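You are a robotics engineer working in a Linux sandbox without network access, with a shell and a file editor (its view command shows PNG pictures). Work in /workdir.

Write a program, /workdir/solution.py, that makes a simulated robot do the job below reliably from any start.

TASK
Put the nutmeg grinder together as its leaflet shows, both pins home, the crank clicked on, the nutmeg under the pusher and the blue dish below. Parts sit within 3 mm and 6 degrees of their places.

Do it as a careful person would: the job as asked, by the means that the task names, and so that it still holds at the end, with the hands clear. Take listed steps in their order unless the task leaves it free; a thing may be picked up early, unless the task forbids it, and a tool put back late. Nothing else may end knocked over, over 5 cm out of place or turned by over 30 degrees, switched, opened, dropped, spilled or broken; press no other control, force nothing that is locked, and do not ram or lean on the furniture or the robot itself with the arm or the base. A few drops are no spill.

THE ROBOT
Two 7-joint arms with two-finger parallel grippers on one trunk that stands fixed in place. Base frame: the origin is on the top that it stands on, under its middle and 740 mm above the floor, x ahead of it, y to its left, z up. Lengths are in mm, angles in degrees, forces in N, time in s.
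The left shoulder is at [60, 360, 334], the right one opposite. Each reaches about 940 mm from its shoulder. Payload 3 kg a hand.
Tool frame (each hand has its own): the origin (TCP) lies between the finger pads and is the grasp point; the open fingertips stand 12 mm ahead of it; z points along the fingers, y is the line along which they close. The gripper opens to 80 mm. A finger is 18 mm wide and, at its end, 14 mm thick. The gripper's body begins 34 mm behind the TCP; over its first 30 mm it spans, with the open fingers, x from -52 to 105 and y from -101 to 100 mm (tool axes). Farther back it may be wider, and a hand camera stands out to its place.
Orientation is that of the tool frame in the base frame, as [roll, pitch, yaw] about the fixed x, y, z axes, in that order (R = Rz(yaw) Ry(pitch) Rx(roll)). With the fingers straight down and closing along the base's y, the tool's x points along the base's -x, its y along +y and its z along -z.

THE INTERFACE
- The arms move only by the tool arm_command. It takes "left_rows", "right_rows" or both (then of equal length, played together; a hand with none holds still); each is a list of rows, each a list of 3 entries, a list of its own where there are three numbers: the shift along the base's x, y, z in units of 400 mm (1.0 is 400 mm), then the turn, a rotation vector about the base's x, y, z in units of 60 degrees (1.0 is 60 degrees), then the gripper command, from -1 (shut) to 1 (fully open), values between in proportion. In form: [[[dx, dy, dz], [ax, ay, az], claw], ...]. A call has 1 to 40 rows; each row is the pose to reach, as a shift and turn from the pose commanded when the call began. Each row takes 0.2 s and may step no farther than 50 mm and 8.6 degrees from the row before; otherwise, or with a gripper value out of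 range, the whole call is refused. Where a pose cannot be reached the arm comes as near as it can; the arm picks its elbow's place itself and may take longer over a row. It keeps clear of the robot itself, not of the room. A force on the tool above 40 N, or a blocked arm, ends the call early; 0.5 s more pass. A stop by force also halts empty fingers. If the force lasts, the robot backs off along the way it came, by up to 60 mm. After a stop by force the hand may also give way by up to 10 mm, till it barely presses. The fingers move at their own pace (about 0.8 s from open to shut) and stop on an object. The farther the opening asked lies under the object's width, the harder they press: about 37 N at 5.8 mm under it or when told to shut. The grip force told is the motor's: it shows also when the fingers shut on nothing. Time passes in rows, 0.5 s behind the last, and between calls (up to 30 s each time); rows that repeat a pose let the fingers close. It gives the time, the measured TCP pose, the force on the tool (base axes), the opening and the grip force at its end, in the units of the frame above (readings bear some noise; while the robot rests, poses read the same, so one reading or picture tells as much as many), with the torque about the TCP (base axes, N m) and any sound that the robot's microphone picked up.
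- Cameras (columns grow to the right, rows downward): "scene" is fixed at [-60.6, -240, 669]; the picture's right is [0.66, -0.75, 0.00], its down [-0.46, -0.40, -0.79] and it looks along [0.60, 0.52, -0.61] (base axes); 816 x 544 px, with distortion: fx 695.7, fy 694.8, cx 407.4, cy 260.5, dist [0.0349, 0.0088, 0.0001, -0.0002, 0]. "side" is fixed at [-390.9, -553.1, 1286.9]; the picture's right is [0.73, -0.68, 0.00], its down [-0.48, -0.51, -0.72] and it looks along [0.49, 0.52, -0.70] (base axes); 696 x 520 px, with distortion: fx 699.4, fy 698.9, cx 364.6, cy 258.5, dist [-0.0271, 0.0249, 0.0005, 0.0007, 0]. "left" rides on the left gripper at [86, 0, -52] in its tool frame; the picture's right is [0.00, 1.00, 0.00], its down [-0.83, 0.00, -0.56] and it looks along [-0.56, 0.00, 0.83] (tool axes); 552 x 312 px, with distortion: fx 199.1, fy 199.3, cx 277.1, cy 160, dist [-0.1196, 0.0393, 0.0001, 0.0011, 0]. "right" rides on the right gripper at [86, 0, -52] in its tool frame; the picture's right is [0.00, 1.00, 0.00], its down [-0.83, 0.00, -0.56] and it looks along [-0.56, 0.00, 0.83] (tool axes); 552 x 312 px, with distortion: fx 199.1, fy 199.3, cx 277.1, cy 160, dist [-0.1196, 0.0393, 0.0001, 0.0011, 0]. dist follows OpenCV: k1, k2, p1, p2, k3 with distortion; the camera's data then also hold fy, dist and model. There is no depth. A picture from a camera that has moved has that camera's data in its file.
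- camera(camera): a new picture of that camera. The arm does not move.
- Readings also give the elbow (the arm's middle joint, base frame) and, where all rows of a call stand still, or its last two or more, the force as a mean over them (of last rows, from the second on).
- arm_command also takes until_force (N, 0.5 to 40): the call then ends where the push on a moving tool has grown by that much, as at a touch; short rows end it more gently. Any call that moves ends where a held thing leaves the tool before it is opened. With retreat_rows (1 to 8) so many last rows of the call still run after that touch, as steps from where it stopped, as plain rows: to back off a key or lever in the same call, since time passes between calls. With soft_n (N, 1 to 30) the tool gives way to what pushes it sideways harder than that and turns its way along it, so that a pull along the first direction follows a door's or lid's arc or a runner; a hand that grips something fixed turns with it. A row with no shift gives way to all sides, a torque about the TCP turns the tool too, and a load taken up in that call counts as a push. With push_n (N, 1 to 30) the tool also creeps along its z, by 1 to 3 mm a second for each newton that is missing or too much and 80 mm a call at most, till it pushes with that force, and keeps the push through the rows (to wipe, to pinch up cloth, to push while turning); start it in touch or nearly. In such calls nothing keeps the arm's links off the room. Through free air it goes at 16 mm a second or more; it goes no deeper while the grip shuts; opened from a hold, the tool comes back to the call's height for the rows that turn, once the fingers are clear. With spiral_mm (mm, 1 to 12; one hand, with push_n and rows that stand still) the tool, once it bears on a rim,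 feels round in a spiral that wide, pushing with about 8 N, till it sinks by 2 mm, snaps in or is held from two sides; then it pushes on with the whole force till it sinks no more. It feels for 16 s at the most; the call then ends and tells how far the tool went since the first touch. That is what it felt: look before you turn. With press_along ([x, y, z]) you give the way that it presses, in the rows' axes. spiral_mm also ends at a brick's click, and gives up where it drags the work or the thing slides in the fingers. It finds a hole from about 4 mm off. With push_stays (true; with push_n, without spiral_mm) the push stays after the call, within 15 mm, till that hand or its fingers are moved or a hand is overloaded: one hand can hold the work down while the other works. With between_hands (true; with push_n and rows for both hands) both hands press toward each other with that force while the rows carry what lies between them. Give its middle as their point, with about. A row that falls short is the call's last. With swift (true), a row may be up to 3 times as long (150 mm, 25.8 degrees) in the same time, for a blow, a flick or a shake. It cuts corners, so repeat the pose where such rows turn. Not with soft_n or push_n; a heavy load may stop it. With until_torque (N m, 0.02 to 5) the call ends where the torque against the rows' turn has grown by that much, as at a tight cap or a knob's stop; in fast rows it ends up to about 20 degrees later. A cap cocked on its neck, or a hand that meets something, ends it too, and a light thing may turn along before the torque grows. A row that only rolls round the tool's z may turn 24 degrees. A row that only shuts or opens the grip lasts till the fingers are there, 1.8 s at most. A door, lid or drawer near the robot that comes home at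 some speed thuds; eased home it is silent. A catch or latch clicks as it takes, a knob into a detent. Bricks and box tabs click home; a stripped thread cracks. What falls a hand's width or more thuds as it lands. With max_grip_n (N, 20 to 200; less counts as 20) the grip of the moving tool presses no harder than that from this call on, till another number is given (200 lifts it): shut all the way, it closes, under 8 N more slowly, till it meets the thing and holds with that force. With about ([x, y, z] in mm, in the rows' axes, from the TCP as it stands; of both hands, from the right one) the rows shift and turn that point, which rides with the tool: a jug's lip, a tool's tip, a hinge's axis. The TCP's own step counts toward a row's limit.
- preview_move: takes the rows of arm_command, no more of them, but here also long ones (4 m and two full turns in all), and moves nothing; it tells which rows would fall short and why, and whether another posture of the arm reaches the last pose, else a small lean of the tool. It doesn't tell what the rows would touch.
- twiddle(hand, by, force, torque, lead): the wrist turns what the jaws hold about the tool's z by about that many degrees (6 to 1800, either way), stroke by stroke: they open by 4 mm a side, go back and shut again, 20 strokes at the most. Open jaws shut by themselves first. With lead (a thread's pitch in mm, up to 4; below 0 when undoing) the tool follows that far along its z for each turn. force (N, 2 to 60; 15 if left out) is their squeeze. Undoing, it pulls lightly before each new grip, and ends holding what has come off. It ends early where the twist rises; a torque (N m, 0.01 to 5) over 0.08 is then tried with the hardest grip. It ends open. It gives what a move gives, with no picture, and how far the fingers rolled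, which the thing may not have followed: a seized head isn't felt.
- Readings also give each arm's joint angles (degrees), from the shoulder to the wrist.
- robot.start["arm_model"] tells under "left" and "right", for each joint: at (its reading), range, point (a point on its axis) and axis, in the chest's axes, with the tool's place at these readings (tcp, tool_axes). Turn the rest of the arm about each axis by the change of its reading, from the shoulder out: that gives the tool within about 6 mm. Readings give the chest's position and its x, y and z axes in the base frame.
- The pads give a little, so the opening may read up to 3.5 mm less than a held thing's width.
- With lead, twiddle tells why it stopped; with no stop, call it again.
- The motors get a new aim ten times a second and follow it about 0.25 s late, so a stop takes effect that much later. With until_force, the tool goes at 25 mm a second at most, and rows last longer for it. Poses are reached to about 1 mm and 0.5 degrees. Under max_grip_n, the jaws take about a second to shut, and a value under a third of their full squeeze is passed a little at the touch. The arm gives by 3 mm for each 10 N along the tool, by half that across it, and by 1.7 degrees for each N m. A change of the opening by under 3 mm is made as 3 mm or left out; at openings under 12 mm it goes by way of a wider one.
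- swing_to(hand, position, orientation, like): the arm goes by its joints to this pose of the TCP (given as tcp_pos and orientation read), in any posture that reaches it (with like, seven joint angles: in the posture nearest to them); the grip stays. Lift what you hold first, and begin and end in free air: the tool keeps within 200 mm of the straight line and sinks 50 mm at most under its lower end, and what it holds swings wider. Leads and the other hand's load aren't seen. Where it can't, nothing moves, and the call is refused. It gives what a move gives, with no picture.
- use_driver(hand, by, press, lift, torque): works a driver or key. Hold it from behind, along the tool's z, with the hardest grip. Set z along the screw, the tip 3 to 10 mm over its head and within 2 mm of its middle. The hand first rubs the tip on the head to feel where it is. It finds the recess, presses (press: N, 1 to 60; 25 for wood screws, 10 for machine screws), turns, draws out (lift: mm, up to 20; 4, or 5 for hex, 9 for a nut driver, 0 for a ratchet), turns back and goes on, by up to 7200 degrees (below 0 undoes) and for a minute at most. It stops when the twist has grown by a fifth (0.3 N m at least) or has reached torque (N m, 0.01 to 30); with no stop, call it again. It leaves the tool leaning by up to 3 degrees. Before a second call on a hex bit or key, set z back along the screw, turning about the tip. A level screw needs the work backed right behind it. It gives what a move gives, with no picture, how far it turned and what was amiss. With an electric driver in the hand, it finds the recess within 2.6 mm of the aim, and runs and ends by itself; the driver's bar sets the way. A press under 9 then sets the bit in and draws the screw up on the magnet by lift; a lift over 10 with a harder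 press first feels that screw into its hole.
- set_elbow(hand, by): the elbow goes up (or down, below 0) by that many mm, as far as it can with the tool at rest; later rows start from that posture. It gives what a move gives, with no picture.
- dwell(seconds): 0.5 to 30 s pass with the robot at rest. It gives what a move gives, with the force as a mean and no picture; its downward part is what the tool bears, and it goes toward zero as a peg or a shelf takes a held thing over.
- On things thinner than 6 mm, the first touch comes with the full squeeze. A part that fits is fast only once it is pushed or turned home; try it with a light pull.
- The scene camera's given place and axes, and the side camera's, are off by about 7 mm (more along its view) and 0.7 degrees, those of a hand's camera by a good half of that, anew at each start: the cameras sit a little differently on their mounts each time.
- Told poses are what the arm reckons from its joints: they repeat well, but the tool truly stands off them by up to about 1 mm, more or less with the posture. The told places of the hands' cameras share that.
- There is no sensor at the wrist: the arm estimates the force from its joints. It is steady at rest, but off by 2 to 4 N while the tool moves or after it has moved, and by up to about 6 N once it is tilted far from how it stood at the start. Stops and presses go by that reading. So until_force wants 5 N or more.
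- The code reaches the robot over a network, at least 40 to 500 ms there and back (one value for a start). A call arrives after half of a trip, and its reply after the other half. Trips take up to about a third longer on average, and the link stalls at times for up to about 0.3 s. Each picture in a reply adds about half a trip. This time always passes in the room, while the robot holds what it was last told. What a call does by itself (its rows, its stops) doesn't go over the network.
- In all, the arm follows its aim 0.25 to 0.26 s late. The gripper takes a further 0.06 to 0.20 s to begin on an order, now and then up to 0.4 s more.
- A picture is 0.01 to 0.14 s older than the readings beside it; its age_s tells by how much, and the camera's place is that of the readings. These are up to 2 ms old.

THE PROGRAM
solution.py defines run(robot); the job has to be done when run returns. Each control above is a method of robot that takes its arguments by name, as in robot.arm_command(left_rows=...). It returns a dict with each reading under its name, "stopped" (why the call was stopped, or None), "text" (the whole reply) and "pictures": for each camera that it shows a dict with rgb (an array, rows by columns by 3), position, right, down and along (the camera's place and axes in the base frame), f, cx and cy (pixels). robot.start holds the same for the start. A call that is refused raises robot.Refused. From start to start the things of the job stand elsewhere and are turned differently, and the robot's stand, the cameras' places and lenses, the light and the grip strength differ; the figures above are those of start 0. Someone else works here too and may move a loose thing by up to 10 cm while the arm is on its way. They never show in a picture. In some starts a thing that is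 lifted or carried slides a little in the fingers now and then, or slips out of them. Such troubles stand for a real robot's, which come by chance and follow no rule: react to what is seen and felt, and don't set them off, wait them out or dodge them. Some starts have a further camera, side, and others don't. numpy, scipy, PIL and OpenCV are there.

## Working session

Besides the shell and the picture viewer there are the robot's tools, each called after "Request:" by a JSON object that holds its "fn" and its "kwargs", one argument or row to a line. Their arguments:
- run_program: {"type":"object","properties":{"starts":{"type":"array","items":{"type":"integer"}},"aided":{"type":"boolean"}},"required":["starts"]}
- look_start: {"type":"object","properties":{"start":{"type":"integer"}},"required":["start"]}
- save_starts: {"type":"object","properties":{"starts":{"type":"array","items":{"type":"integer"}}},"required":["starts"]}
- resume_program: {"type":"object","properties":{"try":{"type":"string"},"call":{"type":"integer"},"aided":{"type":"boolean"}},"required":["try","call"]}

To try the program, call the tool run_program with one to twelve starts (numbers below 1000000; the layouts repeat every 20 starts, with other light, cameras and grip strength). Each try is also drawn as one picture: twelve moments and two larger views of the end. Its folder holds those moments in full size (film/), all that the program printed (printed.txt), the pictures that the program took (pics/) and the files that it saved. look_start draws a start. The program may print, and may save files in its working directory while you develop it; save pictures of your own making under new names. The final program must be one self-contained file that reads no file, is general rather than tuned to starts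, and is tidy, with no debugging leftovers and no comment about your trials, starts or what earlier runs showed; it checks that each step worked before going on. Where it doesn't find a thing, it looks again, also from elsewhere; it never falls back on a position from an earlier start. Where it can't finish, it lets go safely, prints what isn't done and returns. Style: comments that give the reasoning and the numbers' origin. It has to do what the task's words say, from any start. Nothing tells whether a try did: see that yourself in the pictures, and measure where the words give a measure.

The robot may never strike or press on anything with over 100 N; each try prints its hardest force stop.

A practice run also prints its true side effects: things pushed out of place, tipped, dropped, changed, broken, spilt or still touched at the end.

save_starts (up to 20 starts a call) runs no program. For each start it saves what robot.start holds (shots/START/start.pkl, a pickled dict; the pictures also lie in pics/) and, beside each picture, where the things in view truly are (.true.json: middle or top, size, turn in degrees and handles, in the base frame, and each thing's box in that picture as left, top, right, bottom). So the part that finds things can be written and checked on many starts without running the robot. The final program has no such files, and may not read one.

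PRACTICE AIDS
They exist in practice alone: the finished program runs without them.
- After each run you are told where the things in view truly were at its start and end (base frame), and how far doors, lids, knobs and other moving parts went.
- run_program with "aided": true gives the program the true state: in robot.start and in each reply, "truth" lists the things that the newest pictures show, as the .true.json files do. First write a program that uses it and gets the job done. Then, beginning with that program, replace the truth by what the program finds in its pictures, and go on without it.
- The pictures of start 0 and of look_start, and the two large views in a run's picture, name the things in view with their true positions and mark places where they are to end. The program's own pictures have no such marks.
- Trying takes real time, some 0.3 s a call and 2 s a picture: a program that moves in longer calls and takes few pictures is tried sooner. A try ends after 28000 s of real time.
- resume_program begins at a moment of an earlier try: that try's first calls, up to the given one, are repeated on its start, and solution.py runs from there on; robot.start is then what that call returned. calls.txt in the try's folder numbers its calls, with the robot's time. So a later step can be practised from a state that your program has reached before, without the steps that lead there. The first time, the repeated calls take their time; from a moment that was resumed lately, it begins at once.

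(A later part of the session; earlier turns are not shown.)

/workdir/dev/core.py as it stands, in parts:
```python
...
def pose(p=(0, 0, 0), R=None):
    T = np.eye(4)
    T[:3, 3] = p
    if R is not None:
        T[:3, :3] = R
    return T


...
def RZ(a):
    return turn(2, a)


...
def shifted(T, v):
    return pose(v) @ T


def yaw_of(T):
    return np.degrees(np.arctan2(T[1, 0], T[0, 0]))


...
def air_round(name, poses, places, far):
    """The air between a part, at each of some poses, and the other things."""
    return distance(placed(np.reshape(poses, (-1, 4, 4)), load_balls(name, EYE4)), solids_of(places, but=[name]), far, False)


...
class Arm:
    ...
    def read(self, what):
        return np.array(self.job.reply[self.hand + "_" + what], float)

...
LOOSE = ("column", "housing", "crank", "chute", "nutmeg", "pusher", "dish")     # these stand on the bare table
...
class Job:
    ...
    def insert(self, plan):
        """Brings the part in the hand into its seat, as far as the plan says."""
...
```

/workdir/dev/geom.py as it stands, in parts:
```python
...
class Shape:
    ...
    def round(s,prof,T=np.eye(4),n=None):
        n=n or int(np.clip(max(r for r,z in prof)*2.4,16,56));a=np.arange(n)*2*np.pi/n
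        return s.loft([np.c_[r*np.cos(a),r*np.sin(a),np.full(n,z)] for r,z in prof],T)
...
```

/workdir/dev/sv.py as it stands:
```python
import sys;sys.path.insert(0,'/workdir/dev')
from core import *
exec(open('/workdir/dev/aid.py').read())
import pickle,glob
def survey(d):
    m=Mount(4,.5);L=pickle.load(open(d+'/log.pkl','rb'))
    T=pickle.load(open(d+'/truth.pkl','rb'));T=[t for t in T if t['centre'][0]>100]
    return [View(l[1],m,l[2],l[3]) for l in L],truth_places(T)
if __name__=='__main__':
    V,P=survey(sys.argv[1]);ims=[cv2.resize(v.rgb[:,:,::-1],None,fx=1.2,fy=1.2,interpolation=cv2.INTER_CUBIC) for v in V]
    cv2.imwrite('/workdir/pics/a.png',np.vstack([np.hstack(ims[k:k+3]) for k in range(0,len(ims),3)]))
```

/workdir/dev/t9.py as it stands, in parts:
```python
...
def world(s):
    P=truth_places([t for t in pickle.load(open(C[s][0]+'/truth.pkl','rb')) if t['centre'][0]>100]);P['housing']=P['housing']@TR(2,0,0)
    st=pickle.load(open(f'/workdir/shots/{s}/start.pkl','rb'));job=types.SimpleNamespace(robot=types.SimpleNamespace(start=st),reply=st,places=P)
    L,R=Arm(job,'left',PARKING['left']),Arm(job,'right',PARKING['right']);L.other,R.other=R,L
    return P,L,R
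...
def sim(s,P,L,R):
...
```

```bash
cd /workdir && cat src/h_plan.py
```

```text
# ---------------------------------------------------------------------------
# Planning: which hand takes a part how, and where the base has to stand for that
# ---------------------------------------------------------------------------

# The leaflet's steps 2 to 11: the part, what takes it, its pose on that, the way in, how deep it goes in,
# and how far short of home the hand may let go of it (a drum that sticks out farther tips in the housing's
# mouth). The pins come from the base's label side (-y).
Seat = namedtuple("Seat", "taker pose way depth shorts")
SEATS = {
    "column": Seat("base", TR(SOCKET_X, 0, 16), -UP, 23, (0,)),
    "pin1": Seat("base", TR(SOCKET_X, -22, 29) @ RX(-90), EYE4[1, :3], 49, (0, 8, 16)),
    "housing": Seat("column", TR(0, 0, 56.5), -UP, 23.5, (0,)),
    "pin2": Seat("housing", TR(0, -22, 10.5) @ RX(-90), EYE4[1, :3], 49, (0, 8, 16)),
    "drum": Seat("housing", TR(41, 0, AXLE_Z) @ RZ(180) @ RY(90), -EYE4[0, :3], 72, (19,)),
    "crank": Seat("housing", TR(-51.8, 0, AXLE_Z) @ RZ(90) @ RX(90), EYE4[0, :3], 17, (0,)),
    "chute": Seat("housing", TR(0, 0, 81), -UP, 12, (0,)),
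    "nutmeg": Seat("chute", TR(0, 0, -7.5), -UP, 50, (48,)),
    "pusher": Seat("chute", TR(0, 0, 13.5), -UP, 28.5, (11,)),
    "dish": Seat("base", TR(RECESS_X, 0, 12), -UP, 4, (0,)),
}
HANGING = TR(-51.8, 0, AXLE_Z) @ RY(90)     # the crank on the housing once it is let go
PUSHED = ("pin1", "pin2", "drum")           # these go the last of their way before the fingertips
BALL = TR(55.5, 0, -14)                     # the ball on the crank


def lean(heading, tilt):
    """The tool pointing down, turned about the upright, its fingers tilted toward its camera's side."""
    return RZ(heading) @ RY(tilt) @ DOWN


def grasps(frame, headings, width, best, ahead=0.0, most=65, cost=0):
    """Tool poses round a point of a part, which lies `ahead` of the TCP; the width there; what each costs."""
    return [(frame @ lean(heading, tilt) @ TR(0, 0, -ahead), width, cost + abs(tilt - best) / 15)
            for heading in headings for tilt in range(-most, most + 1, 5)]


# The points are high enough for the fingertips (12 to 15 mm under the TCP) to clear what is below.
GRASPS = {
    # Closing along the base, the pads bear its weight's lever; across it, it would swing between them.
    "base": grasps(TR(SOCKET_X, 0, 32), (90, 270), 43.7, 0, most=20),
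    "column": grasps(TR(0, 0, 70), SQUARE, 30, 10),
    "pin": grasps(RX(90) @ TR(0, -17.5, 8), (270,), 18, 35) + grasps(RX(90) @ TR(0, -17.5, 8), (90,), 18, -60),
    # The housing is taken by its collar or by its ends; where room is short, by one side of its ends.
    "housing": (grasps(TR(0, 0, 86), (0, 180), 45.2, 10) + grasps(TR(-2, 0, 79), (90, 270), 54, 10)
                + [grasp for y in (19, -19) for grasp in grasps(TR(-2, y, 71), (90, 270), 54, 0, most=15, cost=5)]),
    "drum": grasps(RY(-90) @ TR(17, 0, 1), (180,), 45.4, 35) + grasps(RY(-90) @ TR(17, 0, 1), (0,), 45.4, -20),
    # The crank is taken by its ball, with one finger's side against its arm (15.2 mm wide). Without that
    # backing it would turn in the fingers, and sit askew, when it is pressed on.
    "crank": [(RX(-90 * up) @ TR(55.5, up * (9.3 / np.cos(a) + 7.6 * np.tan(abs(a))), 0) @ lean(heading, np.degrees(a))
               @ TR(0, 0, -3.5), 27.6, abs(a * up * (180 - heading) / 90 - 0.2) * 4)
              for up in (1, -1) for heading in (90, 270) for a in np.radians(range(-42, 43, 6))],
    "chute": grasps(TR(0, 0, 32), SQUARE, 36, 5),
    "nutmeg": grasps(TR(0, 0, 11), ROUND, 22, 0, 6, 30),
    # Held by its round knob, the pusher may turn in the fingers, so its square body is preferred.
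    "pusher": grasps(TR(0, 0, 33), SQUARE, 27.5, 5) + grasps(TR(0, 0, 50), ROUND, 23, 5, 4, 50, cost=4),
    "dish": grasps(TR(0, 0, 23.4), ROUND, 56, -20, 7, 40),
}
GRASPS = {name: sorted((grasp for grasp in table if distance(placed(grasp[0][None], HAND), SHAPES[name].solids, table=False) > 0),
                       key=lambda grasp: grasp[2]) for name, table in GRASPS.items()}


def pinches(point, width, axis):
    """Tool poses all round a point of a part, closing along its x, y or z (0, 1, 2). Near the table, the point
    has to lie toward the fingertips."""
    return [(TR(*point) @ (RZ(90), EYE4, RX(90))[axis] @ RY(angle) @ RZ(flip) @ TR(0, 0, -ahead), width, 3 + ahead / 8)
            for angle in range(0, 360, 10) for flip in (0, 180) for ahead in (0, 4, 8)]


# Just to be moved or stood up, a part can be taken wherever it has two faces in parallel.
PINCHES = {
    "base": [], "nutmeg": [],
    "column": [((0, 0, z), 30, axis) for z in (70, 50) for axis in (0, 1)],
    "pin": [((0, 0, -11), 18, 0), ((0, 0, 30), 6, 0)],
    "housing": [((0, 0, z), width, axis) for z, width in ((86, 45.2), (10, 44)) for axis in (0, 1)]
    + [((-2, 0, z), 54, 0) for z in (79, 28)] + [((x, 0, AXLE_Z), 56.4, 1) for x in (14, -18)],
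    "drum": [((0, 0, z), 45.4, 0) for z in (17, 36, 56)],
    "crank": [((0, 0, 11), 22, 2), ((55.5, 0, -11.6), 32.4, 2), ((0, 0, 11), 28, 1), ((0, 0, 16), 28, 0)]
    + [((55.5, 0, -14), 27.6, axis) for axis in (0, 1)],
    "chute": [((0, 0, z), 36, 0) for z in (32, 21)],
    "pusher": [((0, 0, z), 27.5, 0) for z in (30, 14)] + [((0, 0, 50), 23, 0)],
    "dish": [((0, 0, z), 56, 0) for z in (23.4, 18)],
}


def all_holds(name):
    """The grasps, and the pinches in which only the pads come near the part: poses, widths and costs."""
    solids = SHAPES[name].solids
    table = [hold for pinch in PINCHES[name] for hold in pinches(*pinch)
             if distance(placed(hold[0][None], np.vstack([HAND, finger_balls(hold[1] + 5)])), solids, table=False) > 0]
    return tuple(np.array(column) for column in zip(*GRASPS[name] + table))


HOLDS = {name: all_holds(name) for name in GRASPS}

GOOD = 8.0                  # mm of air, or degrees of joint room, beyond which more is no use
GAPE, SLACKEN = 20.0, 10.0  # how much wider than a part the fingers stand to take it, and to let it go
BACK, LIFT = 40.0, 20.0     # mm of straight way before a grasp, and of straight lift after it

# Where a part is to be let go, the way in, the length of that way, and what this choice costs.
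Goal = namedtuple("Goal", "pose way length cost seat short")
# `lying` is the part's pose as the grasp counts it.
Plan = namedtuple("Plan", "name worth margin arm grasp width lying goal")


def goals_for(name, places):
    seat = SEATS[name]
    way = places[seat.taker][:3, :3] @ seat.way
    # The crank goes on with its arm to either side, level or aslant; let go, it swings down.
    turns = [(side + a, abs(a) / 30) for a in (0, 20, -20, 40, -40, 60, -60) for side in (0, 180)] if name == "crank" else [(0, 0)]
    return [Goal(shifted(places[seat.taker] @ seat.pose @ RZ(a), -way * short), way, seat.depth - short,
                 cost + (short - seat.shorts[0]) / 4, seat.pose @ RZ(a), short) for a, cost in turns for short in seat.shorts]


def goal_on_table(T):
    return Goal(T, -UP, 0.0, 0.0, None, 0)


def entry(goal):
    """The shift from a goal to where the free move ends and the way in begins."""
    return -goal.way * (goal.length + 12) + UP * 5 * (goal.way[2] < -0.5)


def margins(arm, stages, width, solids, swivel=0):
    """For each of many choices, the least margin over a move. Each stage is a stack of poses, and is joined
    to the first by a straight line."""
    least = np.where(stages[0][:, 2, 2] < -0.2, GOOD, -99.0)       # no hand gets under a part on a table
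    for T in arm.barred:
        for poses in stages:
            alike = np.einsum("nij,ij->n", poses[:, :3, :3], T[:3, :3]) > 1 + 2 * np.cos(np.radians(7))
            least[alike & (np.linalg.norm(poses[:, :3, 3] - T[:3, 3], axis=1) < 15)] = -99
    postures = np.zeros((len(stages), len(least), 7))
    for q, poses in zip(postures, stages):
        k = np.nonzero(least > 0)[0]
        q[k], room = arm.chain.solve(poses[k], swivel)
        # On a straight line, the arm cannot change over to another posture of its forearm and wrist.
        steady = np.abs(q[k] - postures[0, k])[:, 3:].max(1, initial=0) < 40
        least[k] = np.minimum(least[k], np.where(steady, room - JOINT_ROOM + arm.daring, -99))
    # Fingers have to come close to things, so a millimetre there counts as four.
    for q in postures:
        k = np.nonzero(least > 0)[0]
        least[k] = np.minimum(least[k], arm.clearance(q[k], width, solids, far=GOOD, fingers=4) + arm.daring)
    for poses in stages[1:] if len(least) else ():
        for part in np.linspace(0, 1, int(gap(stages[0][0], poses[0])[0] / 12) + 2)[1:-1]:
            k = np.nonzero(least > 0)[0]
            tool = stages[0][k] + part * (poses[k] - stages[0][k])
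            least[k] = np.minimum(least[k], arm.hand_clearance(tool, width, solids, far=GOOD, fingers=4) + arm.daring)
    return least


def plan_takes(arm, T, width, solids):
    """For a stack of grasps, the margin, and the elbow's swivel that gives it; an odd posture counts a quarter."""
    stages = [T, T @ TR(0, 0, -BACK), TR(0, 0, LIFT) @ T]
    rated = np.array([margins(arm, stages, min(width + GAPE, 80), solids, swivel) / (4 if swivel else 1) for swivel in arm.swivels])
    alone = distance(placed(T, finger_balls(width)), solids, 1, table=False) > 0     # nothing else between the fingers
    return np.where(alone, rated.max(0), -99), np.array(arm.swivels)[rated.argmax(0)]


def laid_out(name):
    """How a part has to lie to be put in: as at first, but the crank on either side."""
    return LYING[name][:1 + (name == "crank")]


def is_laid_out(name, T):
    """Whether a part lies so, flat on the table or as it did on the rest."""
    levels = np.array([lying[2] for lying, _ in laid_out(name) + first_pose(name)])
    return (np.abs(alike_poses(name, T)[:, None, 2] - levels) < [0.06, 0.06, 0.06, 1]).all(2).any()


def aslant(T):
    """What grasps cost: a part is best taken with the fingers closing level, and not far from upright."""
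    return 10 * np.abs(T[..., 2, 1]) + (1 + T[..., 2, 2])


def plan_move(arm, name, places, goals, enough=np.inf):
    """The best way for one hand to bring a part to one of the goals, or None. Cheap grasps are tried first.
    A part that has no place counts as lying wherever that suits the grasp."""
    if name in places and not is_laid_out(name, places[name]):
        return None
    table, alike = GRASPS[kind(name)], alike_poses(name, places[name]) if name in places else LYING[name][0][0][None]
    solids, best, known = solids_of(places, but=[name]) + arm.other.as_solids(arm.other.parked), None, {}
    for first in range(0, len(table), 24):
        G, widths, costs = (np.array(column) for column in zip(*table[first:first + 24]))
        if best and (best.worth >= GOOD - costs[0] or best.margin >= enough):
            break
        for width in set(widths):
            for goal in goals:
                k = np.nonzero((widths == width) & (GOOD - costs - goal.cost > (best.worth if best else -99)))[0]
                T = goal.pose @ G[k]
                put = margins(arm, [T, pose(entry(goal)) @ T, T @ TR(0, 0, -BACK)], width + SLACKEN, solids)
                k, put = k[put > 0], put[put > 0]
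                if not len(k):
                    continue
                T = (alike[:, None] @ G[k]).reshape(-1, 4, 4)
                # Symmetry brings the same tool pose up again and again, so each is rated once.
                keys = [S.round(2).tobytes() for S in T + 1000]
                new = list({key: i for i, key in enumerate(keys) if key not in known}.values())
                if new:
                    N = T[new]
                    rated = plan_takes(arm, N, width, solids)[0] if name in places else distance(placed(N, HAND), [], GOOD)
                    known.update(zip([keys[i] for i in new], rated))
                margin = np.minimum(np.reshape([known[key] for key in keys], (len(alike), -1)), put)
                worth = np.where(margin > 0, margin - costs[k] - goal.cost - aslant(T).reshape(margin.shape), -99)
                i, j = np.unravel_index(worth.argmax(), worth.shape)
                if worth[i, j] > (best.worth if best else -99):
                    best = Plan(name, worth[i, j], margin[i, j], arm, G[k[j]], width, alike[i], goal)
    return best


Push = namedtuple("Push", "worth margin arm pose opening way")


def ranked(arm, poses, costs, margin, opening, way=None):
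    return [Push(margin[k] - costs[k], margin[k], arm, poses[k], opening, way) for k in np.argsort(costs - margin) if margin[k] > 0]


def plan_pushes(arm, name, places, short):
    """All ways for a hand to push a pin or the drum home with the fingertips' leading edge, best first.

    On the drum's rim (radius 20 to 25 mm) the fingers stand 30 mm apart, and the hand may roll about the drum.
    A pin is pushed 2 mm over its axis, with shut fingers or, where the housing is in the camera's way, with one
    finger of the open hand."""
    seat, pushes = SEATS[name], []
    frame = (places[seat.taker] @ pose(seat.pose[:3, 3]) @ RZ(np.degrees(np.arctan2(seat.way[1], seat.way[0])))
             @ (EYE4 if name == "drum" else TR(-22, 0, 2)))
    solids = solids_of(places, but=[name]) + arm.other.as_solids(arm.other.parked)
    for opening, asides, cost in [(30, (0,), 0)] if name == "drum" else [(0, (0,), 0), (80, (47, -47), 6)]:
        choices = [(frame @ RX(roll) @ lean(heading, side * tilt) @ TR(-9 * side, aside, -12),
                    cost + abs(roll) / 60 + abs(tilt - 40) / 20)
                   for roll in (range(-90, 91, 15) if name == "drum" else (0,)) for aside in asides
                   for heading, side in ((180, 1), (0, -1)) for tilt in range(8, 76, 3 if any(asides) else 6)]
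        T, costs = (np.array(column) for column in zip(*choices))
        pushes = pushes or ranked(arm, T, costs, margins(arm, [T, pose(-frame[:3, 0] * (short + 25)) @ T], opening, solids), opening)
    return pushes


def plan_turns(arm, places, spin):
    """All ways for a hand to take the drum's rim (50.5 mm across) and turn it by the motion `spin`, best first."""
    middle = places["housing"] @ TR(43, 0, AXLE_Z)
    choices = [(middle @ RX(roll) @ lean(heading, side * tilt), abs(roll) / 60 + abs(tilt - 35) / 20)
               for roll in range(-60, 61, 10) for heading, side in ((0, 1), (180, -1)) for tilt in range(15, 66, 5)]
    T, costs = (np.array(column) for column in zip(*choices))
    solids = solids_of(places, but=["drum"]) + arm.other.as_solids(arm.other.parked)
    stages = [S @ back for S in (T, spin @ T) for back in (EYE4, TR(0, 0, -BACK))]
    return ranked(arm, T, costs, margins(arm, stages, 50.5 + GAPE, solids), 50.5 + GAPE)


def best_of(plans):
    return max(filter(None, plans), key=lambda plan: plan.worth, default=None)


def backstop(arm, passed, pushes):
    """Of the pushes on the drum, the best beside the arm that holds the crank and passes these postures."""
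    postures = arm.other.chain.solve([push.pose for push in pushes])[0]
    air = arm.other.clearance(postures, 30, [solid for q in passed for solid in arm.as_solids(q)], far=GOOD) + arm.daring
    return best_of(push._replace(worth=push.worth - max(push.margin - a, 0), margin=min(push.margin, a))
                   for push, a in zip(pushes, air) if a > 0)


def built_up_to(name, places):
    """The places as they will be when it is this part's turn."""
    places = dict(places)
    for earlier, seat in list(SEATS.items())[:list(SEATS).index(name)]:
        places[earlier] = places[seat.taker] @ (HANGING if earlier == "crank" else seat.pose)
    return places


def with_push(plan, push):
    """A plan is only as good as the push that goes with it."""
    lost = push and max(plan.margin - push.margin, 0)
    return push and plan._replace(worth=plan.worth - lost, margin=plan.margin - lost)


def plan_step(arms, name, places, enough=np.inf):
    """The best plan for one of the leaflet's steps, or None. The first arm, which stands in front of the
    work, is preferred."""
    best, goals = None, goals_for(name, places)
    for arm, cost in zip(arms, (0, 3)):
        pushes = plan_pushes(arm.other, "drum", places, 0) if name == "crank" else None
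        for some in [goals] if pushes is None else [[goal] for goal in goals if pushes]:
            if best and (best.worth >= GOOD - cost - some[0].cost or best.margin >= enough):
                break
            plan = plan_move(arm, name, places, some, enough)
            if plan and pushes:
                T = plan.goal.pose @ plan.grasp
                plan = with_push(plan, backstop(arm, arm.chain.solve([T, shifted(T, entry(plan.goal))])[0], pushes))
            best = best_of([best, plan and plan._replace(worth=plan.worth - cost)])
    if best and name in PUSHED:
        return with_push(best, best_of(push for arm in arms for push in plan_pushes(arm, name, places, best.goal.short + 2)))
    return best


LOOSE = ("column", "housing", "crank", "chute", "nutmeg", "pusher", "dish")     # these stand on the bare table
HARDEST_FIRST = ("pin1", "pin2", "dish", "crank", "drum", "housing", "column", "chute", "pusher", "nutmeg")
UNDOABLE, ONE_MOVE = 50.0, 4.0      # what it costs if a step can't be done, and to move a part once more


def without(places, names):
    return {name: T for name, T in places.items() if name not in names}


def has_air(name, poses, places):
    return air_round(name, poses, places, 11) > 10


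def table_corner(places):
    """The x and y to which the table surely reaches on its two open sides, ahead and to the right. Its edges run
    along the base's axes, and lie beyond the feet of the rest and the leaflet and the middles of the parts."""
    P = np.vstack([apply(T, SHAPES[name].tri.reshape(-1, 3) if name in ("rest", "leaflet") else np.zeros((1, 3)))
                   for name, T in places.items() if name in ("rest", "leaflet", *LOOSE)])
    return P[P[:, 2] < 12, 0].max(), P[P[:, 2] < 12, 1].min()


def table_spots(name, places, yaws, step, lying=EYE4):
    """Poses of a part all over the table before the leaflet, on a grid through its present place."""
    (x, y), (far, near) = np.round(places[name][:2, 3]) % step, table_corner(places)
    inset = {"base": 60, "drum": 45, "crank": 40, "pin": 35, "nutmeg": 60}.get(kind(name), 25)    # a nutmeg may roll
    return np.array([TR(i, j, 0) @ RZ(yaw) @ lying for i in np.arange(x, far - inset, step) if i > 190
                     for j in np.arange(y, places["leaflet"][1, 3], step) if j > near + inset for yaw in yaws])


def lack(arms, names, places, floor=UNDOABLE, undoable=UNDOABLE):
    """What these steps lack of a fair margin, summed up. The sum ends once it has passed `floor`."""
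    total = 0.0
    for name in sorted(names, key=HARDEST_FIRST.index):
        if total >= floor:
            break
        plan = plan_step(arms, name, built_up_to(name, places), enough=3)
        # The dish goes in close under the housing wherever the base stands.
        total += max((1 if name == "dish" else 3) - plan.margin, 0) if plan else undoable
    return total


def rate_holds(arm, name, T, places, among=True, taking=True):
    """For each hold on a part at T, the margin with which a hand takes it or lets it go, and the alike pose that
    gives this margin."""
    G, widths, _ = HOLDS[kind(name)]
    solids, alike = solids_of(places, but=[name]) + arm.other.as_solids(arm.other.parked), alike_poses(name, T)
    tool = alike[:, None] @ G
    usable = among & (np.abs(tool[..., 2, 1]) < 0.4) & (tool[..., 2, 2] < -0.2) & (tool[..., 2, 3] > 12)
    margin = np.full(usable.shape, -99.0)
    for width in set(widths[usable.any(0)]):
        k = usable & (widths == width)
        # Symmetry brings the same tool pose up again and again, so each is rated once.
        _, first, again = np.unique((tool[k].reshape(-1, 16) + 1000).round(2), True, True, axis=0)
        S = tool[k][first]
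        rated = (plan_takes(arm, S, width, solids)[0] if taking else
                 margins(arm, [S, TR(0, 0, 17) @ S, S @ TR(0, 0, -BACK)], width + SLACKEN, solids))
        margin[k] = rated[again.ravel()]
    best = (margin - aslant(tool) * (margin > 0) / 99).argmax(0)
    return margin[best, np.arange(len(G))], alike[best]


def plan_shifts(arms, name, spots, places):
    """Yields how a part is moved, for each of the spots on the table that it can be moved to."""
    G, widths, costs = HOLDS[kind(name)]
    takes = [(arm, *rate_holds(arm, name, places[name], places)) for arm in arms]
    for T in spots:
        for arm, take, lying in takes if has_air(name, T, places)[0] else ():
            put, there = rate_holds(arm, name, T, places, take > 0, False)
            margin = np.minimum(take, put)
            worth = np.where(margin > 0, margin - costs - aslant(lying @ G) - aslant(there @ G), -99)
            k = worth.argmax()
            if margin[k] > 0:
                yield Plan(name, worth[k], margin[k], arm, G[k], widths[k], lying[k], goal_on_table(there[k]))
                break


def plan_shift(arms, name, T, places):
    return next(plan_shifts(arms, name, [T], places), None)


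# Let go in these poses, a dish that lay upside down and a crank that lay on its hub fall over to the better.
TIPPING = {"dish": laid("dish", (RX(100), 360)), "crank": laid("crank", (RX(-110), 360), (RX(110), 360))}


def unease(arms, spots):
    """The left hand is most at ease some 450 mm from its shoulder."""
    return np.abs(np.linalg.norm(spots[:, :2, 3] - arms[0].chain.shoulder[:2], axis=1) - 450) / 3


def plan_stopover(arms, name, spots, goals, places):
    """No one hold brings the part to any of the goals. So it is first laid down, turned or tipped, on a roomy one
    of the spots, where it can be taken with a hold that does; if need be, twice."""
    roomy = []
    for T in spots[np.argsort(unease(arms, spots) - air_round(name, spots, without(places, ["rest"]), 90))]:
        if len(roomy) < 4 and all(gap(T, other)[0] > 80 for other in roomy):
            roomy.append(T)
    poses = np.array([pose(T[:3, 3] * [1, 1, 0]) @ RZ(yaw) @ lying for T in roomy
                      for lying, period in LYING[name] + TIPPING.get(name, []) for yaw in range(0, period, 30)])
    poses = poses[has_air(name, poses, places)]
    rated = np.array([rate_holds(arms[0], name, T, places)[0] for T in poses])
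    onward = np.max([rate_holds(arms[0], name, T, places, taking=False)[0] for T in goals], 0)
    for _ in range(2):
        worth = np.minimum(rated, onward).max(1)
        plan = next(plan_shifts(arms, name, poses[np.argsort(-worth)[:(worth > 0).sum()]], places), None)
        if plan:
            return plan
        onward = np.minimum(rated, worth[:, None]).max(0)
    return None


def plan_site(arms, places):
    """Where the base should stand, or None if it may stay. Drum and crank come from its two ends and the pins
    from its front, so the leaflet is best behind it. Loose parts can be cleared away, at a cost."""
    base, front, bare = places["base"], yaw_of(places["leaflet"]), without(places, LOOSE)
    sites = table_spots("base", places, front + np.arange(-45, 46, 15), 20)
    sites = sites[has_air("base", sites, bare)]
    costs = (ONE_MOVE * (1 + sum(~has_air("base", sites, {name: places[name]}) for name in LOOSE))
             + [gap(T, base)[0] / 100 + abs(wrap(yaw_of(T) - front)) / 30 for T in sites])
    best, least = None, UNDOABLE
    for tries, (cost, T) in enumerate([(0.0, base)] + sorted(zip(costs, sites), key=lambda site: site[0])):
        if cost >= least - 1 or (tries > 60 and least < UNDOABLE):
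            break
        cost += lack(arms, SEATS, {**bare, "base": T}, least - cost)
        if cost < least and (T is base or plan_shift(arms, "base", T, bare)):
            covered = [name for name in LOOSE if not has_air("base", T, {name: places[name]})[0]]
            cost += lack(arms, SEATS, {**without(places, covered), "base": T}, least - cost, ONE_MOVE)
            if cost < least:
                best, least = None if T is base else T, cost
    return best


def blockers(doable, places, loose):
    """The fewest loose parts that must go elsewhere for something to become doable; None if that won't do."""
    gone = list(loose)
    if not doable(without(places, gone)):
        return None
    for name in loose:
        if doable(without(places, set(gone) - {name})):
            gone.remove(name)
    return gone


def plan_aside(arms, doable, places, steps, site):
    """A move of a loose part that brings something nearer to being doable, and spoils none of the steps that
    are left, for which the base will stand on `site`; or None."""
    gone = blockers(doable, places, sorted(steps, key=lambda name: name in LOOSE)) or []
    for name in gone:
        def can_be_taken(places):
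            return any(rate_holds(arm, name, places[name], places)[0].max() > 0 for arm in arms)

        def can_follow(step, T):
            later = {**without(places, gone), name: T, "base": site}
            return lack(arms, [step], without(later, [name] if T is None else [])) < UNDOABLE

        def will_do(T):
            return (can_follow(name, T) and doable({**without(places, gone), name: T})
                    and all(can_follow(step, T) for step in kept))

        if not can_be_taken(places):
            plan = plan_aside(arms, can_be_taken, places, [step for step in steps if step != name], site)
            if plan:
                return plan
            continue
        spots = np.vstack([table_spots(name, places, range(0, period, 45), 30, lying) for lying, period in laid_out(name)])
        spots = spots[has_air(name, spots, places) & has_air(name, spots, {"base": site})]
        # The tower needs 150 mm round it. A little chance keeps the tries from crowding on one place.
        costs = (unease(arms, spots) + np.maximum(150 - np.linalg.norm(spots[:, :3, 3] - apply(site, [SOCKET_X, 0, 0]), axis=1), 0)
                 + 60 * np.random.default_rng(0).random(len(spots)))
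        kept = [step for step in steps if step == name or can_follow(step, None)]
        spots = spots[np.argsort(costs)[:250]]
        plan = next((plan for plan in plan_shifts(arms, name, spots, places) if will_do(plan.goal.pose)), None)
        goals = [] if plan else list(islice(filter(will_do, spots), 8))
        plan = plan_stopover(arms, name, spots, goals, places) if goals else plan
        if plan:
            return plan
    return None


NUDGE = 70.0    # mm; so far from the tower, a hand gets at any part


def ways_out(arms, name, places):
    """The directions in which a part is free to slide, each with what it gains: room, and above all a hold."""
    T, (far, near) = places[name], table_corner(places)
    for way in RZ(np.arange(0, 360, 20))[:, :3, 0]:
        air = air_round(name, [shifted(T, way * k + UP) for k in (0, 20, 45, NUDGE)], places, 80)
        x, y, _ = middle_of(name, T) + way * NUDGE
        if air[1:].min() > min(air[0], 0) - 1 and x < far - 25 and y > near + 25:
            margin = max(rate_holds(arm, name, shifted(T, way * NUDGE), places)[0].max() for arm in arms)
            yield way, air[-1] / 8 + (20 + 2 * margin if margin > 0 else -unease(arms, shifted(T, way * NUDGE)[None])[0] / 2)


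def plan_nudges(arm, name, places, ways):
    """How the shut fingers can slide a part in one of these directions. They come down 20 mm behind it, since their
    tips measure 17 mm from the middle to a corner, and pass 3 mm over the table, the rest or the base's plate."""
    T, pushes = places[name], []
    solids = solids_of(places, but=[name]) + arm.other.as_solids(arm.other.parked)
    middle = middle_of(name, T)
    points = apply(T, SHAPES[name].edges[:, :3]) - middle
    for way, gain in ways:
        behind = middle * [1, 1, 0] + way * ((points @ way)[np.abs(points @ np.cross(UP, way)) < 17].min() - 20)
        choices = [(pose(behind + UP * (floor + 3 + 9 * abs(np.sin(np.radians(tilt))))) @ lean(heading, tilt) @ TR(0, 0, -12),
                    floor / 4 + abs(tilt) / 30 - gain)
                   for floor in (0, 10, 16) if floor < middle[2] for heading in ROUND for tilt in range(-24, 68, 13)]
        S, costs = (np.array(column) for column in zip(*choices))
        stages = [S, S @ TR(0, 0, -BACK), pose(way * (NUDGE + 5)) @ S, pose(way * (NUDGE + 5)) @ S @ TR(0, 0, -BACK)]
        margin = np.minimum(margins(arm, stages, 0, solids), margins(arm, stages[:2], 0, solids_of({name: T})))
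        pushes += ranked(arm, S, costs, margin, 0, way)
    return pushes


# The hand camera in the tool frame, as the robot's description gives it.
CAMERA = TR(86, 0, -52) @ RY(-34) @ RZ(90)


def plan_views(arm, places, point, heading, slope, reach):
    """The best tool poses from which the camera sees a point, from about `reach` mm away, looking along `heading`
    and `slope` degrees downward. The point lies above the picture's middle, clear of the fingers."""
    choices = [(pose(point) @ RZ(heading + turned) @ RY(90 + min(slope + steeper, 90)) @ RZ(roll - 90)
                @ TR(0, 0, -reach - farther) @ RX(-10) @ inv(CAMERA),
                abs(turned) / 12 + steeper / 8 + farther / 25 + abs(roll) / 200)
               for turned in (0, -20, 20, -45, 45) for steeper in (0, 12, 25) for farther in (0, 40, 90)
               for roll in range(-180, 180, 45)]
    T, costs = (np.array(column) for column in zip(*choices))
    q, room = arm.chain.solve(T)
    k = np.nonzero(room > JOINT_ROOM + 3)[0]
    solids = solids_of(places, but=[arm.load]) + arm.other.as_solids()
    air = arm.clearance(q[k], 80, solids, arm.load_balls(), 25)
    k, air = k[air > 10], air[air > 10]
    return T[k[np.argsort(costs[k] - air / 5)[:3]]]
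```

```bash
cd /workdir && cat > dev/lint.py <<'E'
import ast,re,sys,collections
s=open('/workdir/dev/core.py').read();t=ast.parse(s)
loads=collections.Counter([n.id for n in ast.walk(t) if isinstance(n,ast.Name) and isinstance(n.ctx,ast.Load)]+[n.attr for n in ast.walk(t) if isinstance(n,ast.Attribute) and isinstance(n.ctx,ast.Load)])
for n in ast.walk(t):
    if isinstance(n,(ast.FunctionDef,ast.ClassDef)) and not loads[n.name] and not n.name.startswith('__'):print('unused def',n.name)
    if isinstance(n,ast.Attribute) and isinstance(n.ctx,ast.Store) and not loads[n.attr]:print('unused attr',n.attr,n.lineno)
    if isinstance(n,ast.FunctionDef):
        l={m.id for m in ast.walk(n) if isinstance(m,ast.Name) and isinstance(m.ctx,ast.Load)}|{m.target.id for m in ast.walk(n) if isinstance(m,ast.AugAssign) and isinstance(m.target,ast.Name)}
        for m in ast.walk(n):
            if isinstance(m,ast.Name) and isinstance(m.ctx,ast.Store) and m.id not in l and m.id!='_':print('unused var',n.name,m.id,m.lineno)
        for a in n.args.args:
            if a.arg not in l and a.arg!='self':print('unused arg',n.name,a.arg)
for n in t.body:
    if isinstance(n,ast.Assign):
        for m in ast.walk(n):
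            if isinstance(m,ast.Name) and isinstance(m.ctx,ast.Store) and not loads[m.id]:print('unused const',m.id)
    if isinstance(n,(ast.Import,ast.ImportFrom)):
        for a in n.names:
            if not loads[a.asname or a.name]:print('unused import',a.name)
import builtins
defined={n.id for n in ast.walk(t) if isinstance(n,ast.Name) and isinstance(n.ctx,ast.Store)}|{n.name for n in ast.walk(t) if isinstance(n,(ast.FunctionDef,ast.ClassDef))}|{a.arg for n in ast.walk(t) if isinstance(n,ast.arguments) for a in n.args+[x for x in (n.vararg,n.kwarg) if x]}|{a.asname or a.name for n in ast.walk(t) if isinstance(n,(ast.Import,ast.ImportFrom)) for a in n.names}|{n.name for n in ast.walk(t) if isinstance(n,ast.ExceptHandler)}
print('undefined',{n.id for n in ast.walk(t) if isinstance(n,ast.Name) and n.id not in defined and not hasattr(builtins,n.id)})
L=[len(l) for l in s.split('\n')];print(len(L),'lines; >120:',sum(x>120 for x in L),'>130:',sum(x>130 for x in L))
E
python3 dev/lint.py; cat dev/t5.py | head -30; python3 - <<'E'
import sys;sys.path.insert(0,'/workdir/dev')
import os;os.chdir('/workdir/dev')
from t9 import *
for s in range(20):
    P,L,R=world(s)
    ly=P['leaflet'][1,3]
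    print(s,'leaf',P['leaflet'][:2,3].round(),round(yaw_of(P['leaflet'])),'rest',(P['rest'][:2,3]-[0,ly]).round(),round(yaw_of(P['rest'])),' '.join(f"{n[:3]}{(P[n][:2,3]-[0,ly]).round().astype(int)}" for n in ('base',)+LOOSE),'air',min(round(air_round(n,P[n],P,60)[0]) for n in LOOSE), L.chain.shoulder.round())
E
```

```text
unused def run
unused var insert touched 2092
undefined set()
2433 lines; >120: 49 >130: 13
from sv import *
C=pickle.load(open('cal20.pkl','rb'))
def cal(s):
    d,fix,w=C[s];V,P=survey(d);m=V[0].mount;m.fix=fix.copy();m.kept=fix.copy();m.weight=w.copy();return V,P
if __name__=='__main__':
    ims=[]
    for s in range(20):
        V,P=cal(s);im=V[1].rgb[:,100:-70,::-1].copy();cv2.putText(im,str(s),(5,20),0,.7,(255,0,255),2);ims.append(im)
    cv2.imwrite('/workdir/pics/a.png',np.vstack([np.hstack(ims[k:k+5]) for k in range(0,20,5)]))
    ims=[]
    for s in range(20):
        st=pickle.load(open(f'/workdir/shots/{s}/start.pkl','rb'));v=View(st['pictures']['scene'],Mount(1,1));P=cal(s)[1]
        g=np.stack(np.meshgrid(np.arange(-215,215,1.1),[0],np.arange(310,-5,-1.1),indexing='ij'),-1)[:,0].transpose(1,0,2)
        uv=v.pixels(apply(inv(v.T)@P['leaflet']@RX(-30),g)).astype(np.float32)
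        im=cv2.remap(v.rgb[:,:,::-1],uv[...,0],uv[...,1],cv2.INTER_CUBIC);cv2.putText(im,str(s),(5,20),0,.7,(255,0,255),2);ims.append(im)
    cv2.imwrite('/workdir/pics/b.png',np.vstack([np.hstack(ims[k:k+5]) for k in range(0,20,5)]))
0 leaf [452. 484.] 0 rest [ 446. -310.] 11 bas[ 438 -132] col[ 305 -136] hou[ 183 -307] cra[ 267 -334] chu[ 656 -182] nut[ 228 -194] pus[355 -42] dis[ 568 -176] air 14 [ 60. 360. 334.]
1 leaf [393. 551.] -2 rest [ 483. -269.] 0 bas[ 433 -113] col[ 195 -100] hou[ 280 -135] cra[ 274 -283] chu[583 -54] nut[ 337 -323] pus[ 563 -168] dis[ 640 -133] air 5 [ 60. 360. 334.]
2 leaf [452. 464.] 0 rest [ 477. -290.] 2 bas[ 365 -118] col[198 -88] hou[ 173 -234] cra[ 265 -339] chu[ 638 -346] nut[ 170 -330] pus[689 -58] dis[ 618 -100] air 15 [ 60. 360. 334.]
3 leaf [480. 574.] 4 rest [ 462. -300.] 3 bas[ 380 -121] col[ 250 -131] hou[174 -54] cra[ 257 -279] chu[ 666 -185] nut[ 635 -325] pus[617 -91] dis[ 513 -174] air 29 [ 60. 360. 334.]
4 leaf [445. 458.] 0 rest [ 492. -288.] 1 bas[ 396 -144] col[ 265 -176] hou[ 190 -192] cra[ 297 -301] chu[ 526 -162] nut[ 238 -308] pus[ 598 -140] dis[ 682 -110] air 27 [ 60. 360. 334.]
5 leaf [401. 480.] 2 rest [ 447. -311.] -2 bas[ 465 -125] col[ 209 -137] hou[314 -77] cra[ 248 -281] chu[ 325 -158] nut[ 532 -210] pus[588 -64] dis[ 625 -169] air 21 [ 60. 360. 334.]
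6 leaf [465. 478.] -2 rest [ 498. -305.] -3 bas[ 380 -146] col[ 199 -198] hou[ 232 -101] cra[ 320 -354] chu[401 -50] nut[ 215 -344] pus[546 -39] dis[ 577 -115] air 13 [ 60. 360. 334.]
7 leaf [433. 474.] 0 rest [ 450. -314.] -1 bas[425 -98] col[271 -92] hou[ 220 -169] cra[ 247 -340] chu[ 405 -210] nut[ 330 -196] pus[ 545 -194] dis[ 656 -130] air 28 [ 60. 360. 334.]
8 leaf [421. 577.] -3 rest [ 496. -320.] 1 bas[ 445 -104] col[ 187 -108] hou[ 281 -107] cra[ 248 -268] chu[ 578 -146] nut[ 339 -330] pus[600 -62] dis[ 705 -235] air 17 [ 60. 360. 334.]
9 leaf [407. 416.] 5 rest [ 455. -293.] -3 bas[ 433 -116] col[ 279 -177] hou[ 189 -147] cra[ 245 -355] chu[ 642 -121] nut[ 666 -289] pus[ 566 -120] dis[672 -29] air 31 [ 60. 360. 334.]
10 leaf [438. 470.] 0 rest [ 476. -260.] 5 bas[446 -82] col[ 312 -122] hou[ 164 -230] cra[ 304 -291] chu[ 661 -292] nut[613 -54] pus[ 600 -148] dis[699 -82] air 24 [ 60. 360. 334.]
11 leaf [463. 368.] 2 rest [ 483. -286.] 0 bas[ 369 -123] col[ 190 -203] hou[218 -74] cra[ 266 -312] chu[583 -57] nut[ 668 -246] pus[ 583 -133] dis[ 656 -312] air 18 [ 60. 360. 334.]
12 leaf [408. 531.] -1 rest [ 483. -299.] 0 bas[ 445 -150] col[ 573 -187] hou[216 -63] cra[ 253 -291] chu[ 591 -123] nut[ 579 -385] pus[ 680 -182] dis[ 673 -335] air 17 [ 60. 360. 334.]
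13 leaf [444. 480.] 2 rest [ 519. -289.] 0 bas[ 368 -128] col[ 213 -187] hou[221 -67] cra[ 225 -335] chu[515 -54] nut[ 295 -238] pus[ 575 -152] dis[629 -66] air 25 [ 60. 360. 334.]
14 leaf [455. 485.] -1 rest [ 456. -310.] 5 bas[ 474 -130] col[ 274 -113] hou[ 255 -200] cra[ 228 -354] chu[ 662 -203] nut[306 -49] pus[645 -64] dis[ 665 -350] air 30 [ 60. 360. 334.]
15 leaf [440. 486.] 0 rest [ 449. -316.] -2 bas[ 445 -136] col[283 -66] hou[ 214 -172] cra[ 228 -294] chu[ 300 -208] nut[ 423 -224] pus[ 572 -200] dis[609 -96] air 19 [ 60. 360. 334.]
16 leaf [400. 488.] 0 rest [ 427. -336.] 1 bas[ 393 -150] col[ 198 -382] hou[ 234 -164] cra[ 261 -340] chu[626 -44] nut[ 208 -302] pus[ 653 -204] dis[ 551 -172] air 14 [ 60. 360. 334.]
17 leaf [381. 433.] 1 rest [ 497. -302.] 0 bas[ 435 -156] col[ 181 -259] hou[ 259 -108] cra[ 257 -283] chu[ 583 -207] nut[ 586 -134] pus[634 -74] dis[ 710 -254] air 20 [ 60. 360. 334.]
18 leaf [438. 484.] 0 rest [ 472. -324.] -2 bas[ 346 -138] col[ 215 -224] hou[161  35] cra[ 306 -363] chu[ 517 -110] nut[ 540 -166] pus[ 458 -154] dis[619 -80] air 15 [ 60. 360. 334.]
19 leaf [455. 514.] 0 rest [ 431. -300.] 2 bas[ 466 -142] col[ 197 -302] hou[191 -65] cra[ 262 -317] chu[626 -38] nut[ 675 -232] pus[ 601 -216] dis[ 624 -126] air 11 [ 60. 360. 334.]
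```

```bash
cd /workdir/dev && cat > t70.py <<'E'
from t9 import *
W=[world(s)[0] for s in range(20)]
def synth(seed):
    r=np.random.default_rng(seed);P0,L,R=world(r.integers(20));P=L.job.places
    dy=r.uniform(-25,25)
    Q={n:shifted(P0[n],[0,dy,0]) for n in P0 if n not in LOOSE+('base',)}
    ly=Q['leaflet'][1,3]
    for n in ('base',)+tuple(r.permutation(LOOSE)):
        n=str(n)
        for k in range(2000):
            B=W[r.integers(20)];T=B[n];j=20 if k<200 else 60
            p=T[:3,3]+[r.uniform(-j,j),ly-B['leaflet'][1,3]+r.uniform(-j,j),0]
            T=pose(p)@RZ(r.uniform(-25,25) if n=='crank' else r.uniform(0,360) if n!='base' or r.random()<.5 else -yaw_of(T)+r.uniform(-15,15))@pose(R=T[:3,:3])
            if air_round(n,T,Q,60)[0]>12 and 160<p[0]<710 and np.hypot(p[0]-60,p[1]-360)>(150 if n=='housing' else 135):Q[n]=T;break
        else:return synth(seed+100000)
    P.clear();P.update(Q);return P,L,R
if __name__=='__main__':
    for s in range(int(sys.argv[1]),int(sys.argv[2])):
        try:sim(s,*synth(s))
        except Exception as e:
            import traceback;print(s,'EXC',traceback.format_exc()[-400:],flush=True)
E
export OMP_NUM_THREADS=1 OPENBLAS_NUM_THREADS=1; cp core.py /tmp/core_t70.py; (nohup python3 t70.py 0 40 > /tmp/t70a.txt 2>&1 &); (nohup python3 t70.py 40 80 > /tmp/t70b.txt 2>&1 &); cd ..; for f in src/*.py; do awk -v f=$f 'length>120 && $0 !~ /^ *dbg/ {print f":"NR": "$0}' $f; done
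```

```text
src/c_kin.py:75:             upper, fore, side = (v + np.cross(axis, v * np.sin(b) + np.cross(axis, v) * (1 - np.cos(b))) for v in (upper, fore, side))
src/c_kin.py:82:         q = np.degrees(np.stack([s * q1, q2, s * q3, q4, s * angle_about(fore, side, y), angle_about(y, fore, z), 0 * d], -1))
src/d_space.py:83:     return distance(placed(np.reshape(poses, (-1, 4, 4)), load_balls(name, EYE4)), solids_of(places, but=[name]), far, False)
src/e_vision.py:181:                 found = [(T, *view.outline(shape, T, [s[1:] for s in shown if s[2] is not T] + list(screens), body.held))
src/f_find.py:57:                 edges, colours, count = edges + seen * edge / size / (size + 8), colours + seen * tints(image), count + seen
src/f_find.py:70:                 part += weight * self[int(round(z / LEVEL))][layer][max(i, 0):rows + min(i, 0), max(j, 0):columns + min(j, 0)]
src/f_find.py:89:             score = self.gather([(0, float(a.real), p) for a, p in zip(w, Q)] + [(1, float(a.imag), p) for a, p in zip(w, Q)])
src/f_find.py:103:     return [(pose((P.min(0) + P.max(0) * [1, 1, 0]) / [-2, -2, -1]) @ R, period) for P, (R, period) in zip(corners, turns)]
src/f_find.py:157:     spots = np.array([[x, 0, z] for x, z in ((0, 0), (1, 0), (-1, 0), (0, 1), (0, -1), (7, 0), (-7, 0), (0, 7), (0, -7))])
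src/f_find.py:178:     bodies = [resting(name, T @ RZ(a), mm, 8, loose) for a in range(0, 360, 90 if name == "housing" and upright else 360)]
src/f_find.py:182:     if name == "column" and hole_contrast(body.T @ RZ(90), views, screens) > hole_contrast(body.T, views, screens) + 0.03:
src/f_find.py:204:     return [(TR(0, 0, lift) @ lying, 360) for lying, _ in laid(name, *((R, 0) for R in turns[len(LYING[name]):])) for lift in (0, 11)]
src/f_find.py:216:     taken = solids_of(places, but=[name, "rest", "dish"]) + solids_of({"rest": places["rest"]} if "rest" in places else {})[:1]
src/f_find.py:232:     guesses = sorted((guess for lying, period in poses for guess in slices.guesses(name, lying, period)), key=lambda guess: -guess[0])
src/f_find.py:242:         bodies = ranked_with(body.T @ body.axes @ twist(dice.normal(size=6) * [1.5, 1.5, 1.5, 3, 3, 2]) @ inv(body.axes), 1.2 + 2 * (k % 2))
src/g_arm.py:37:         return pose(self.read("tcp_pos"), Rotation.from_euler("xyz", self.read("orientation"), degrees=True).as_matrix())
src/g_arm.py:50:         return {self.hand + "_rows": [[((T[:3, 3] - now[:3, 3]) / 400).tolist(), (untwist(T @ inv(now))[3:] / 60).tolist(),
src/g_arm.py:86:                 raise Trouble(f"the {self.hand} arm did not get where it was sent ({reply['stopped'] or 'out of reach'})")
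src/g_arm.py:130:         if not self.swivel and room[0] > 0 and np.linalg.norm(self.chain.frames(q[0])[0][:3, 3] - self.read("elbow")) > 35:
src/g_arm.py:283:             return lifts + [way + [[q, *way][-1] + a * np.eye(7)[0]] for way in lifts for a in (50, 75, -50) if swivel or tries > 200]
src/g_arm.py:285:         yield from sorted(([first] + a + b[::-1] + [last] for a in exits(first, self.swivel) for b in exits(last, swivel)),
src/g_arm.py:291:             vias = [first + (last - first) * t + dice.normal(size=7) * spread + lift for t in np.sort(dice.random(1 + k % 2))]
src/g_arm.py:292:             yield [first, *np.clip(vias, self.chain.limits[:, 0] + JOINT_ROOM, self.chain.limits[:, 1] - JOINT_ROOM), last]
src/h_plan.py:60: GRASPS = {name: sorted((grasp for grasp in table if distance(placed(grasp[0][None], HAND), SHAPES[name].solids, table=False) > 0),
src/h_plan.py:111:     turns = [(side + a, abs(a) / 30) for a in (0, 20, -20, 40, -40, 60, -60) for side in (0, 180)] if name == "crank" else [(0, 0)]
src/h_plan.py:113:                  cost + (short - seat.shorts[0]) / 4, seat.pose @ RZ(a), short) for a, cost in turns for short in seat.shorts]
src/h_plan.py:155:     rated = np.array([margins(arm, stages, min(width + GAPE, 80), solids, swivel) / (4 if swivel else 1) for swivel in arm.swivels])
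src/h_plan.py:201:                     rated = plan_takes(arm, N, width, solids)[0] if name in places else distance(placed(N, HAND), [], GOOD)
src/h_plan.py:215:     return [Push(margin[k] - costs[k], margin[k], arm, poses[k], opening, way) for k in np.argsort(costs - margin) if margin[k] > 0]
src/h_plan.py:234:         pushes = pushes or ranked(arm, T, costs, margins(arm, [T, pose(-frame[:3, 0] * (short + 25)) @ T], opening, solids), opening)
src/h_plan.py:256:     air = arm.other.clearance(postures, 30, [solid for q in passed for solid in arm.as_solids(q)], far=GOOD) + arm.daring
src/h_plan.py:290:         return with_push(best, best_of(push for arm in arms for push in plan_pushes(arm, name, places, best.goal.short + 2)))
src/h_plan.py:457:         spots = np.vstack([table_spots(name, places, range(0, period, 45), 30, lying) for lying, period in laid_out(name)])
src/h_plan.py:460:         costs = (unease(arms, spots) + np.maximum(150 - np.linalg.norm(spots[:, :3, 3] - apply(site, [SOCKET_X, 0, 0]), axis=1), 0)
src/h_plan.py:483:             yield way, air[-1] / 8 + (20 + 2 * margin if margin > 0 else -unease(arms, shifted(T, way * NUDGE)[None])[0] / 2)
src/h_plan.py:495:         choices = [(pose(behind + UP * (floor + 3 + 9 * abs(np.sin(np.radians(tilt))))) @ lean(heading, tilt) @ TR(0, 0, -12),
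src/i_job.py:17: SIGHTS = {"pin1": (135, 45, 160), "pin2": (135, 45, 160), "drum": (110, 140, 80), "crank": (30, 60, 0), "dish": (130, 90, 170)}
src/i_job.py:101:         for point, heading, slope, reach in ((base - [0, 90, 0], 0, 90, 300), (base, 40, 55, 190), (base, 130, 60, 190)):
src/i_job.py:114:             if len(uv) > {"nutmeg": 15, "base": 120}.get(name, 50) and view.match(uv, across, 3, 1.5)[1].mean() < ABSENT:
src/i_job.py:223:             bodies = [Body([(name, EYE4)], T @ RZ(a), (mm, mm, along, degrees, degrees, 6)) for a in (0, 7, -7, 14, -14, 21, -21)]
src/i_job.py:234:         score = max(body.score - {"nutmeg": 1, "drum": 0.2 * (1 - colour)}.get(name, 0), SURE * colour * (len(views) > 1))
src/i_job.py:378:             if not (name in ("chute", "pusher") and landed > goal.length - 3 and self.corner_first(arm, shifted(T, -way * landed), k)):
src/i_job.py:401:                  for out, up, tilt in ((-2.2, 2.5, 7), (-2.2, -2.2, 7), (2, -2.2, 7), (2, -2.2, 0), (1, -4, 0), (0, -5, 0))]
src/i_job.py:414:             push = best_of(push._replace(worth=push.worth - cost) for arm, cost in zip(self.arms, (0, 4)) for push in planner(arm))
src/i_job.py:492:         return off @ way, np.linalg.norm(np.cross(off, way)), slant if name in (*PUSHED, "dish", "nutmeg") else gap(seat, T)[1]
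src/i_job.py:607:         return (-6 < short < (3.5 if SEATS[name].way[2] else 2.1) and aside < (2.6 if name == "dish" else 5) and degrees < (25 if name == "crank" else 4.5)
src/i_job.py:620:             views += self.look_at(self.left, middle, yaw_of(self.places["base"]) + heading, 85 if name == "nutmeg" else 35, 150)
src/i_job.py:642:             raise Trouble("it sits {:.1f} mm short, {:.1f} mm aside and {:.1f} degrees askew".format(*self.misfit(name)))
src/i_job.py:690:         views = [view for heading in (140, 90, 50) for view in self.look_at(self.left, middle, front + heading, 30, 190)]
```

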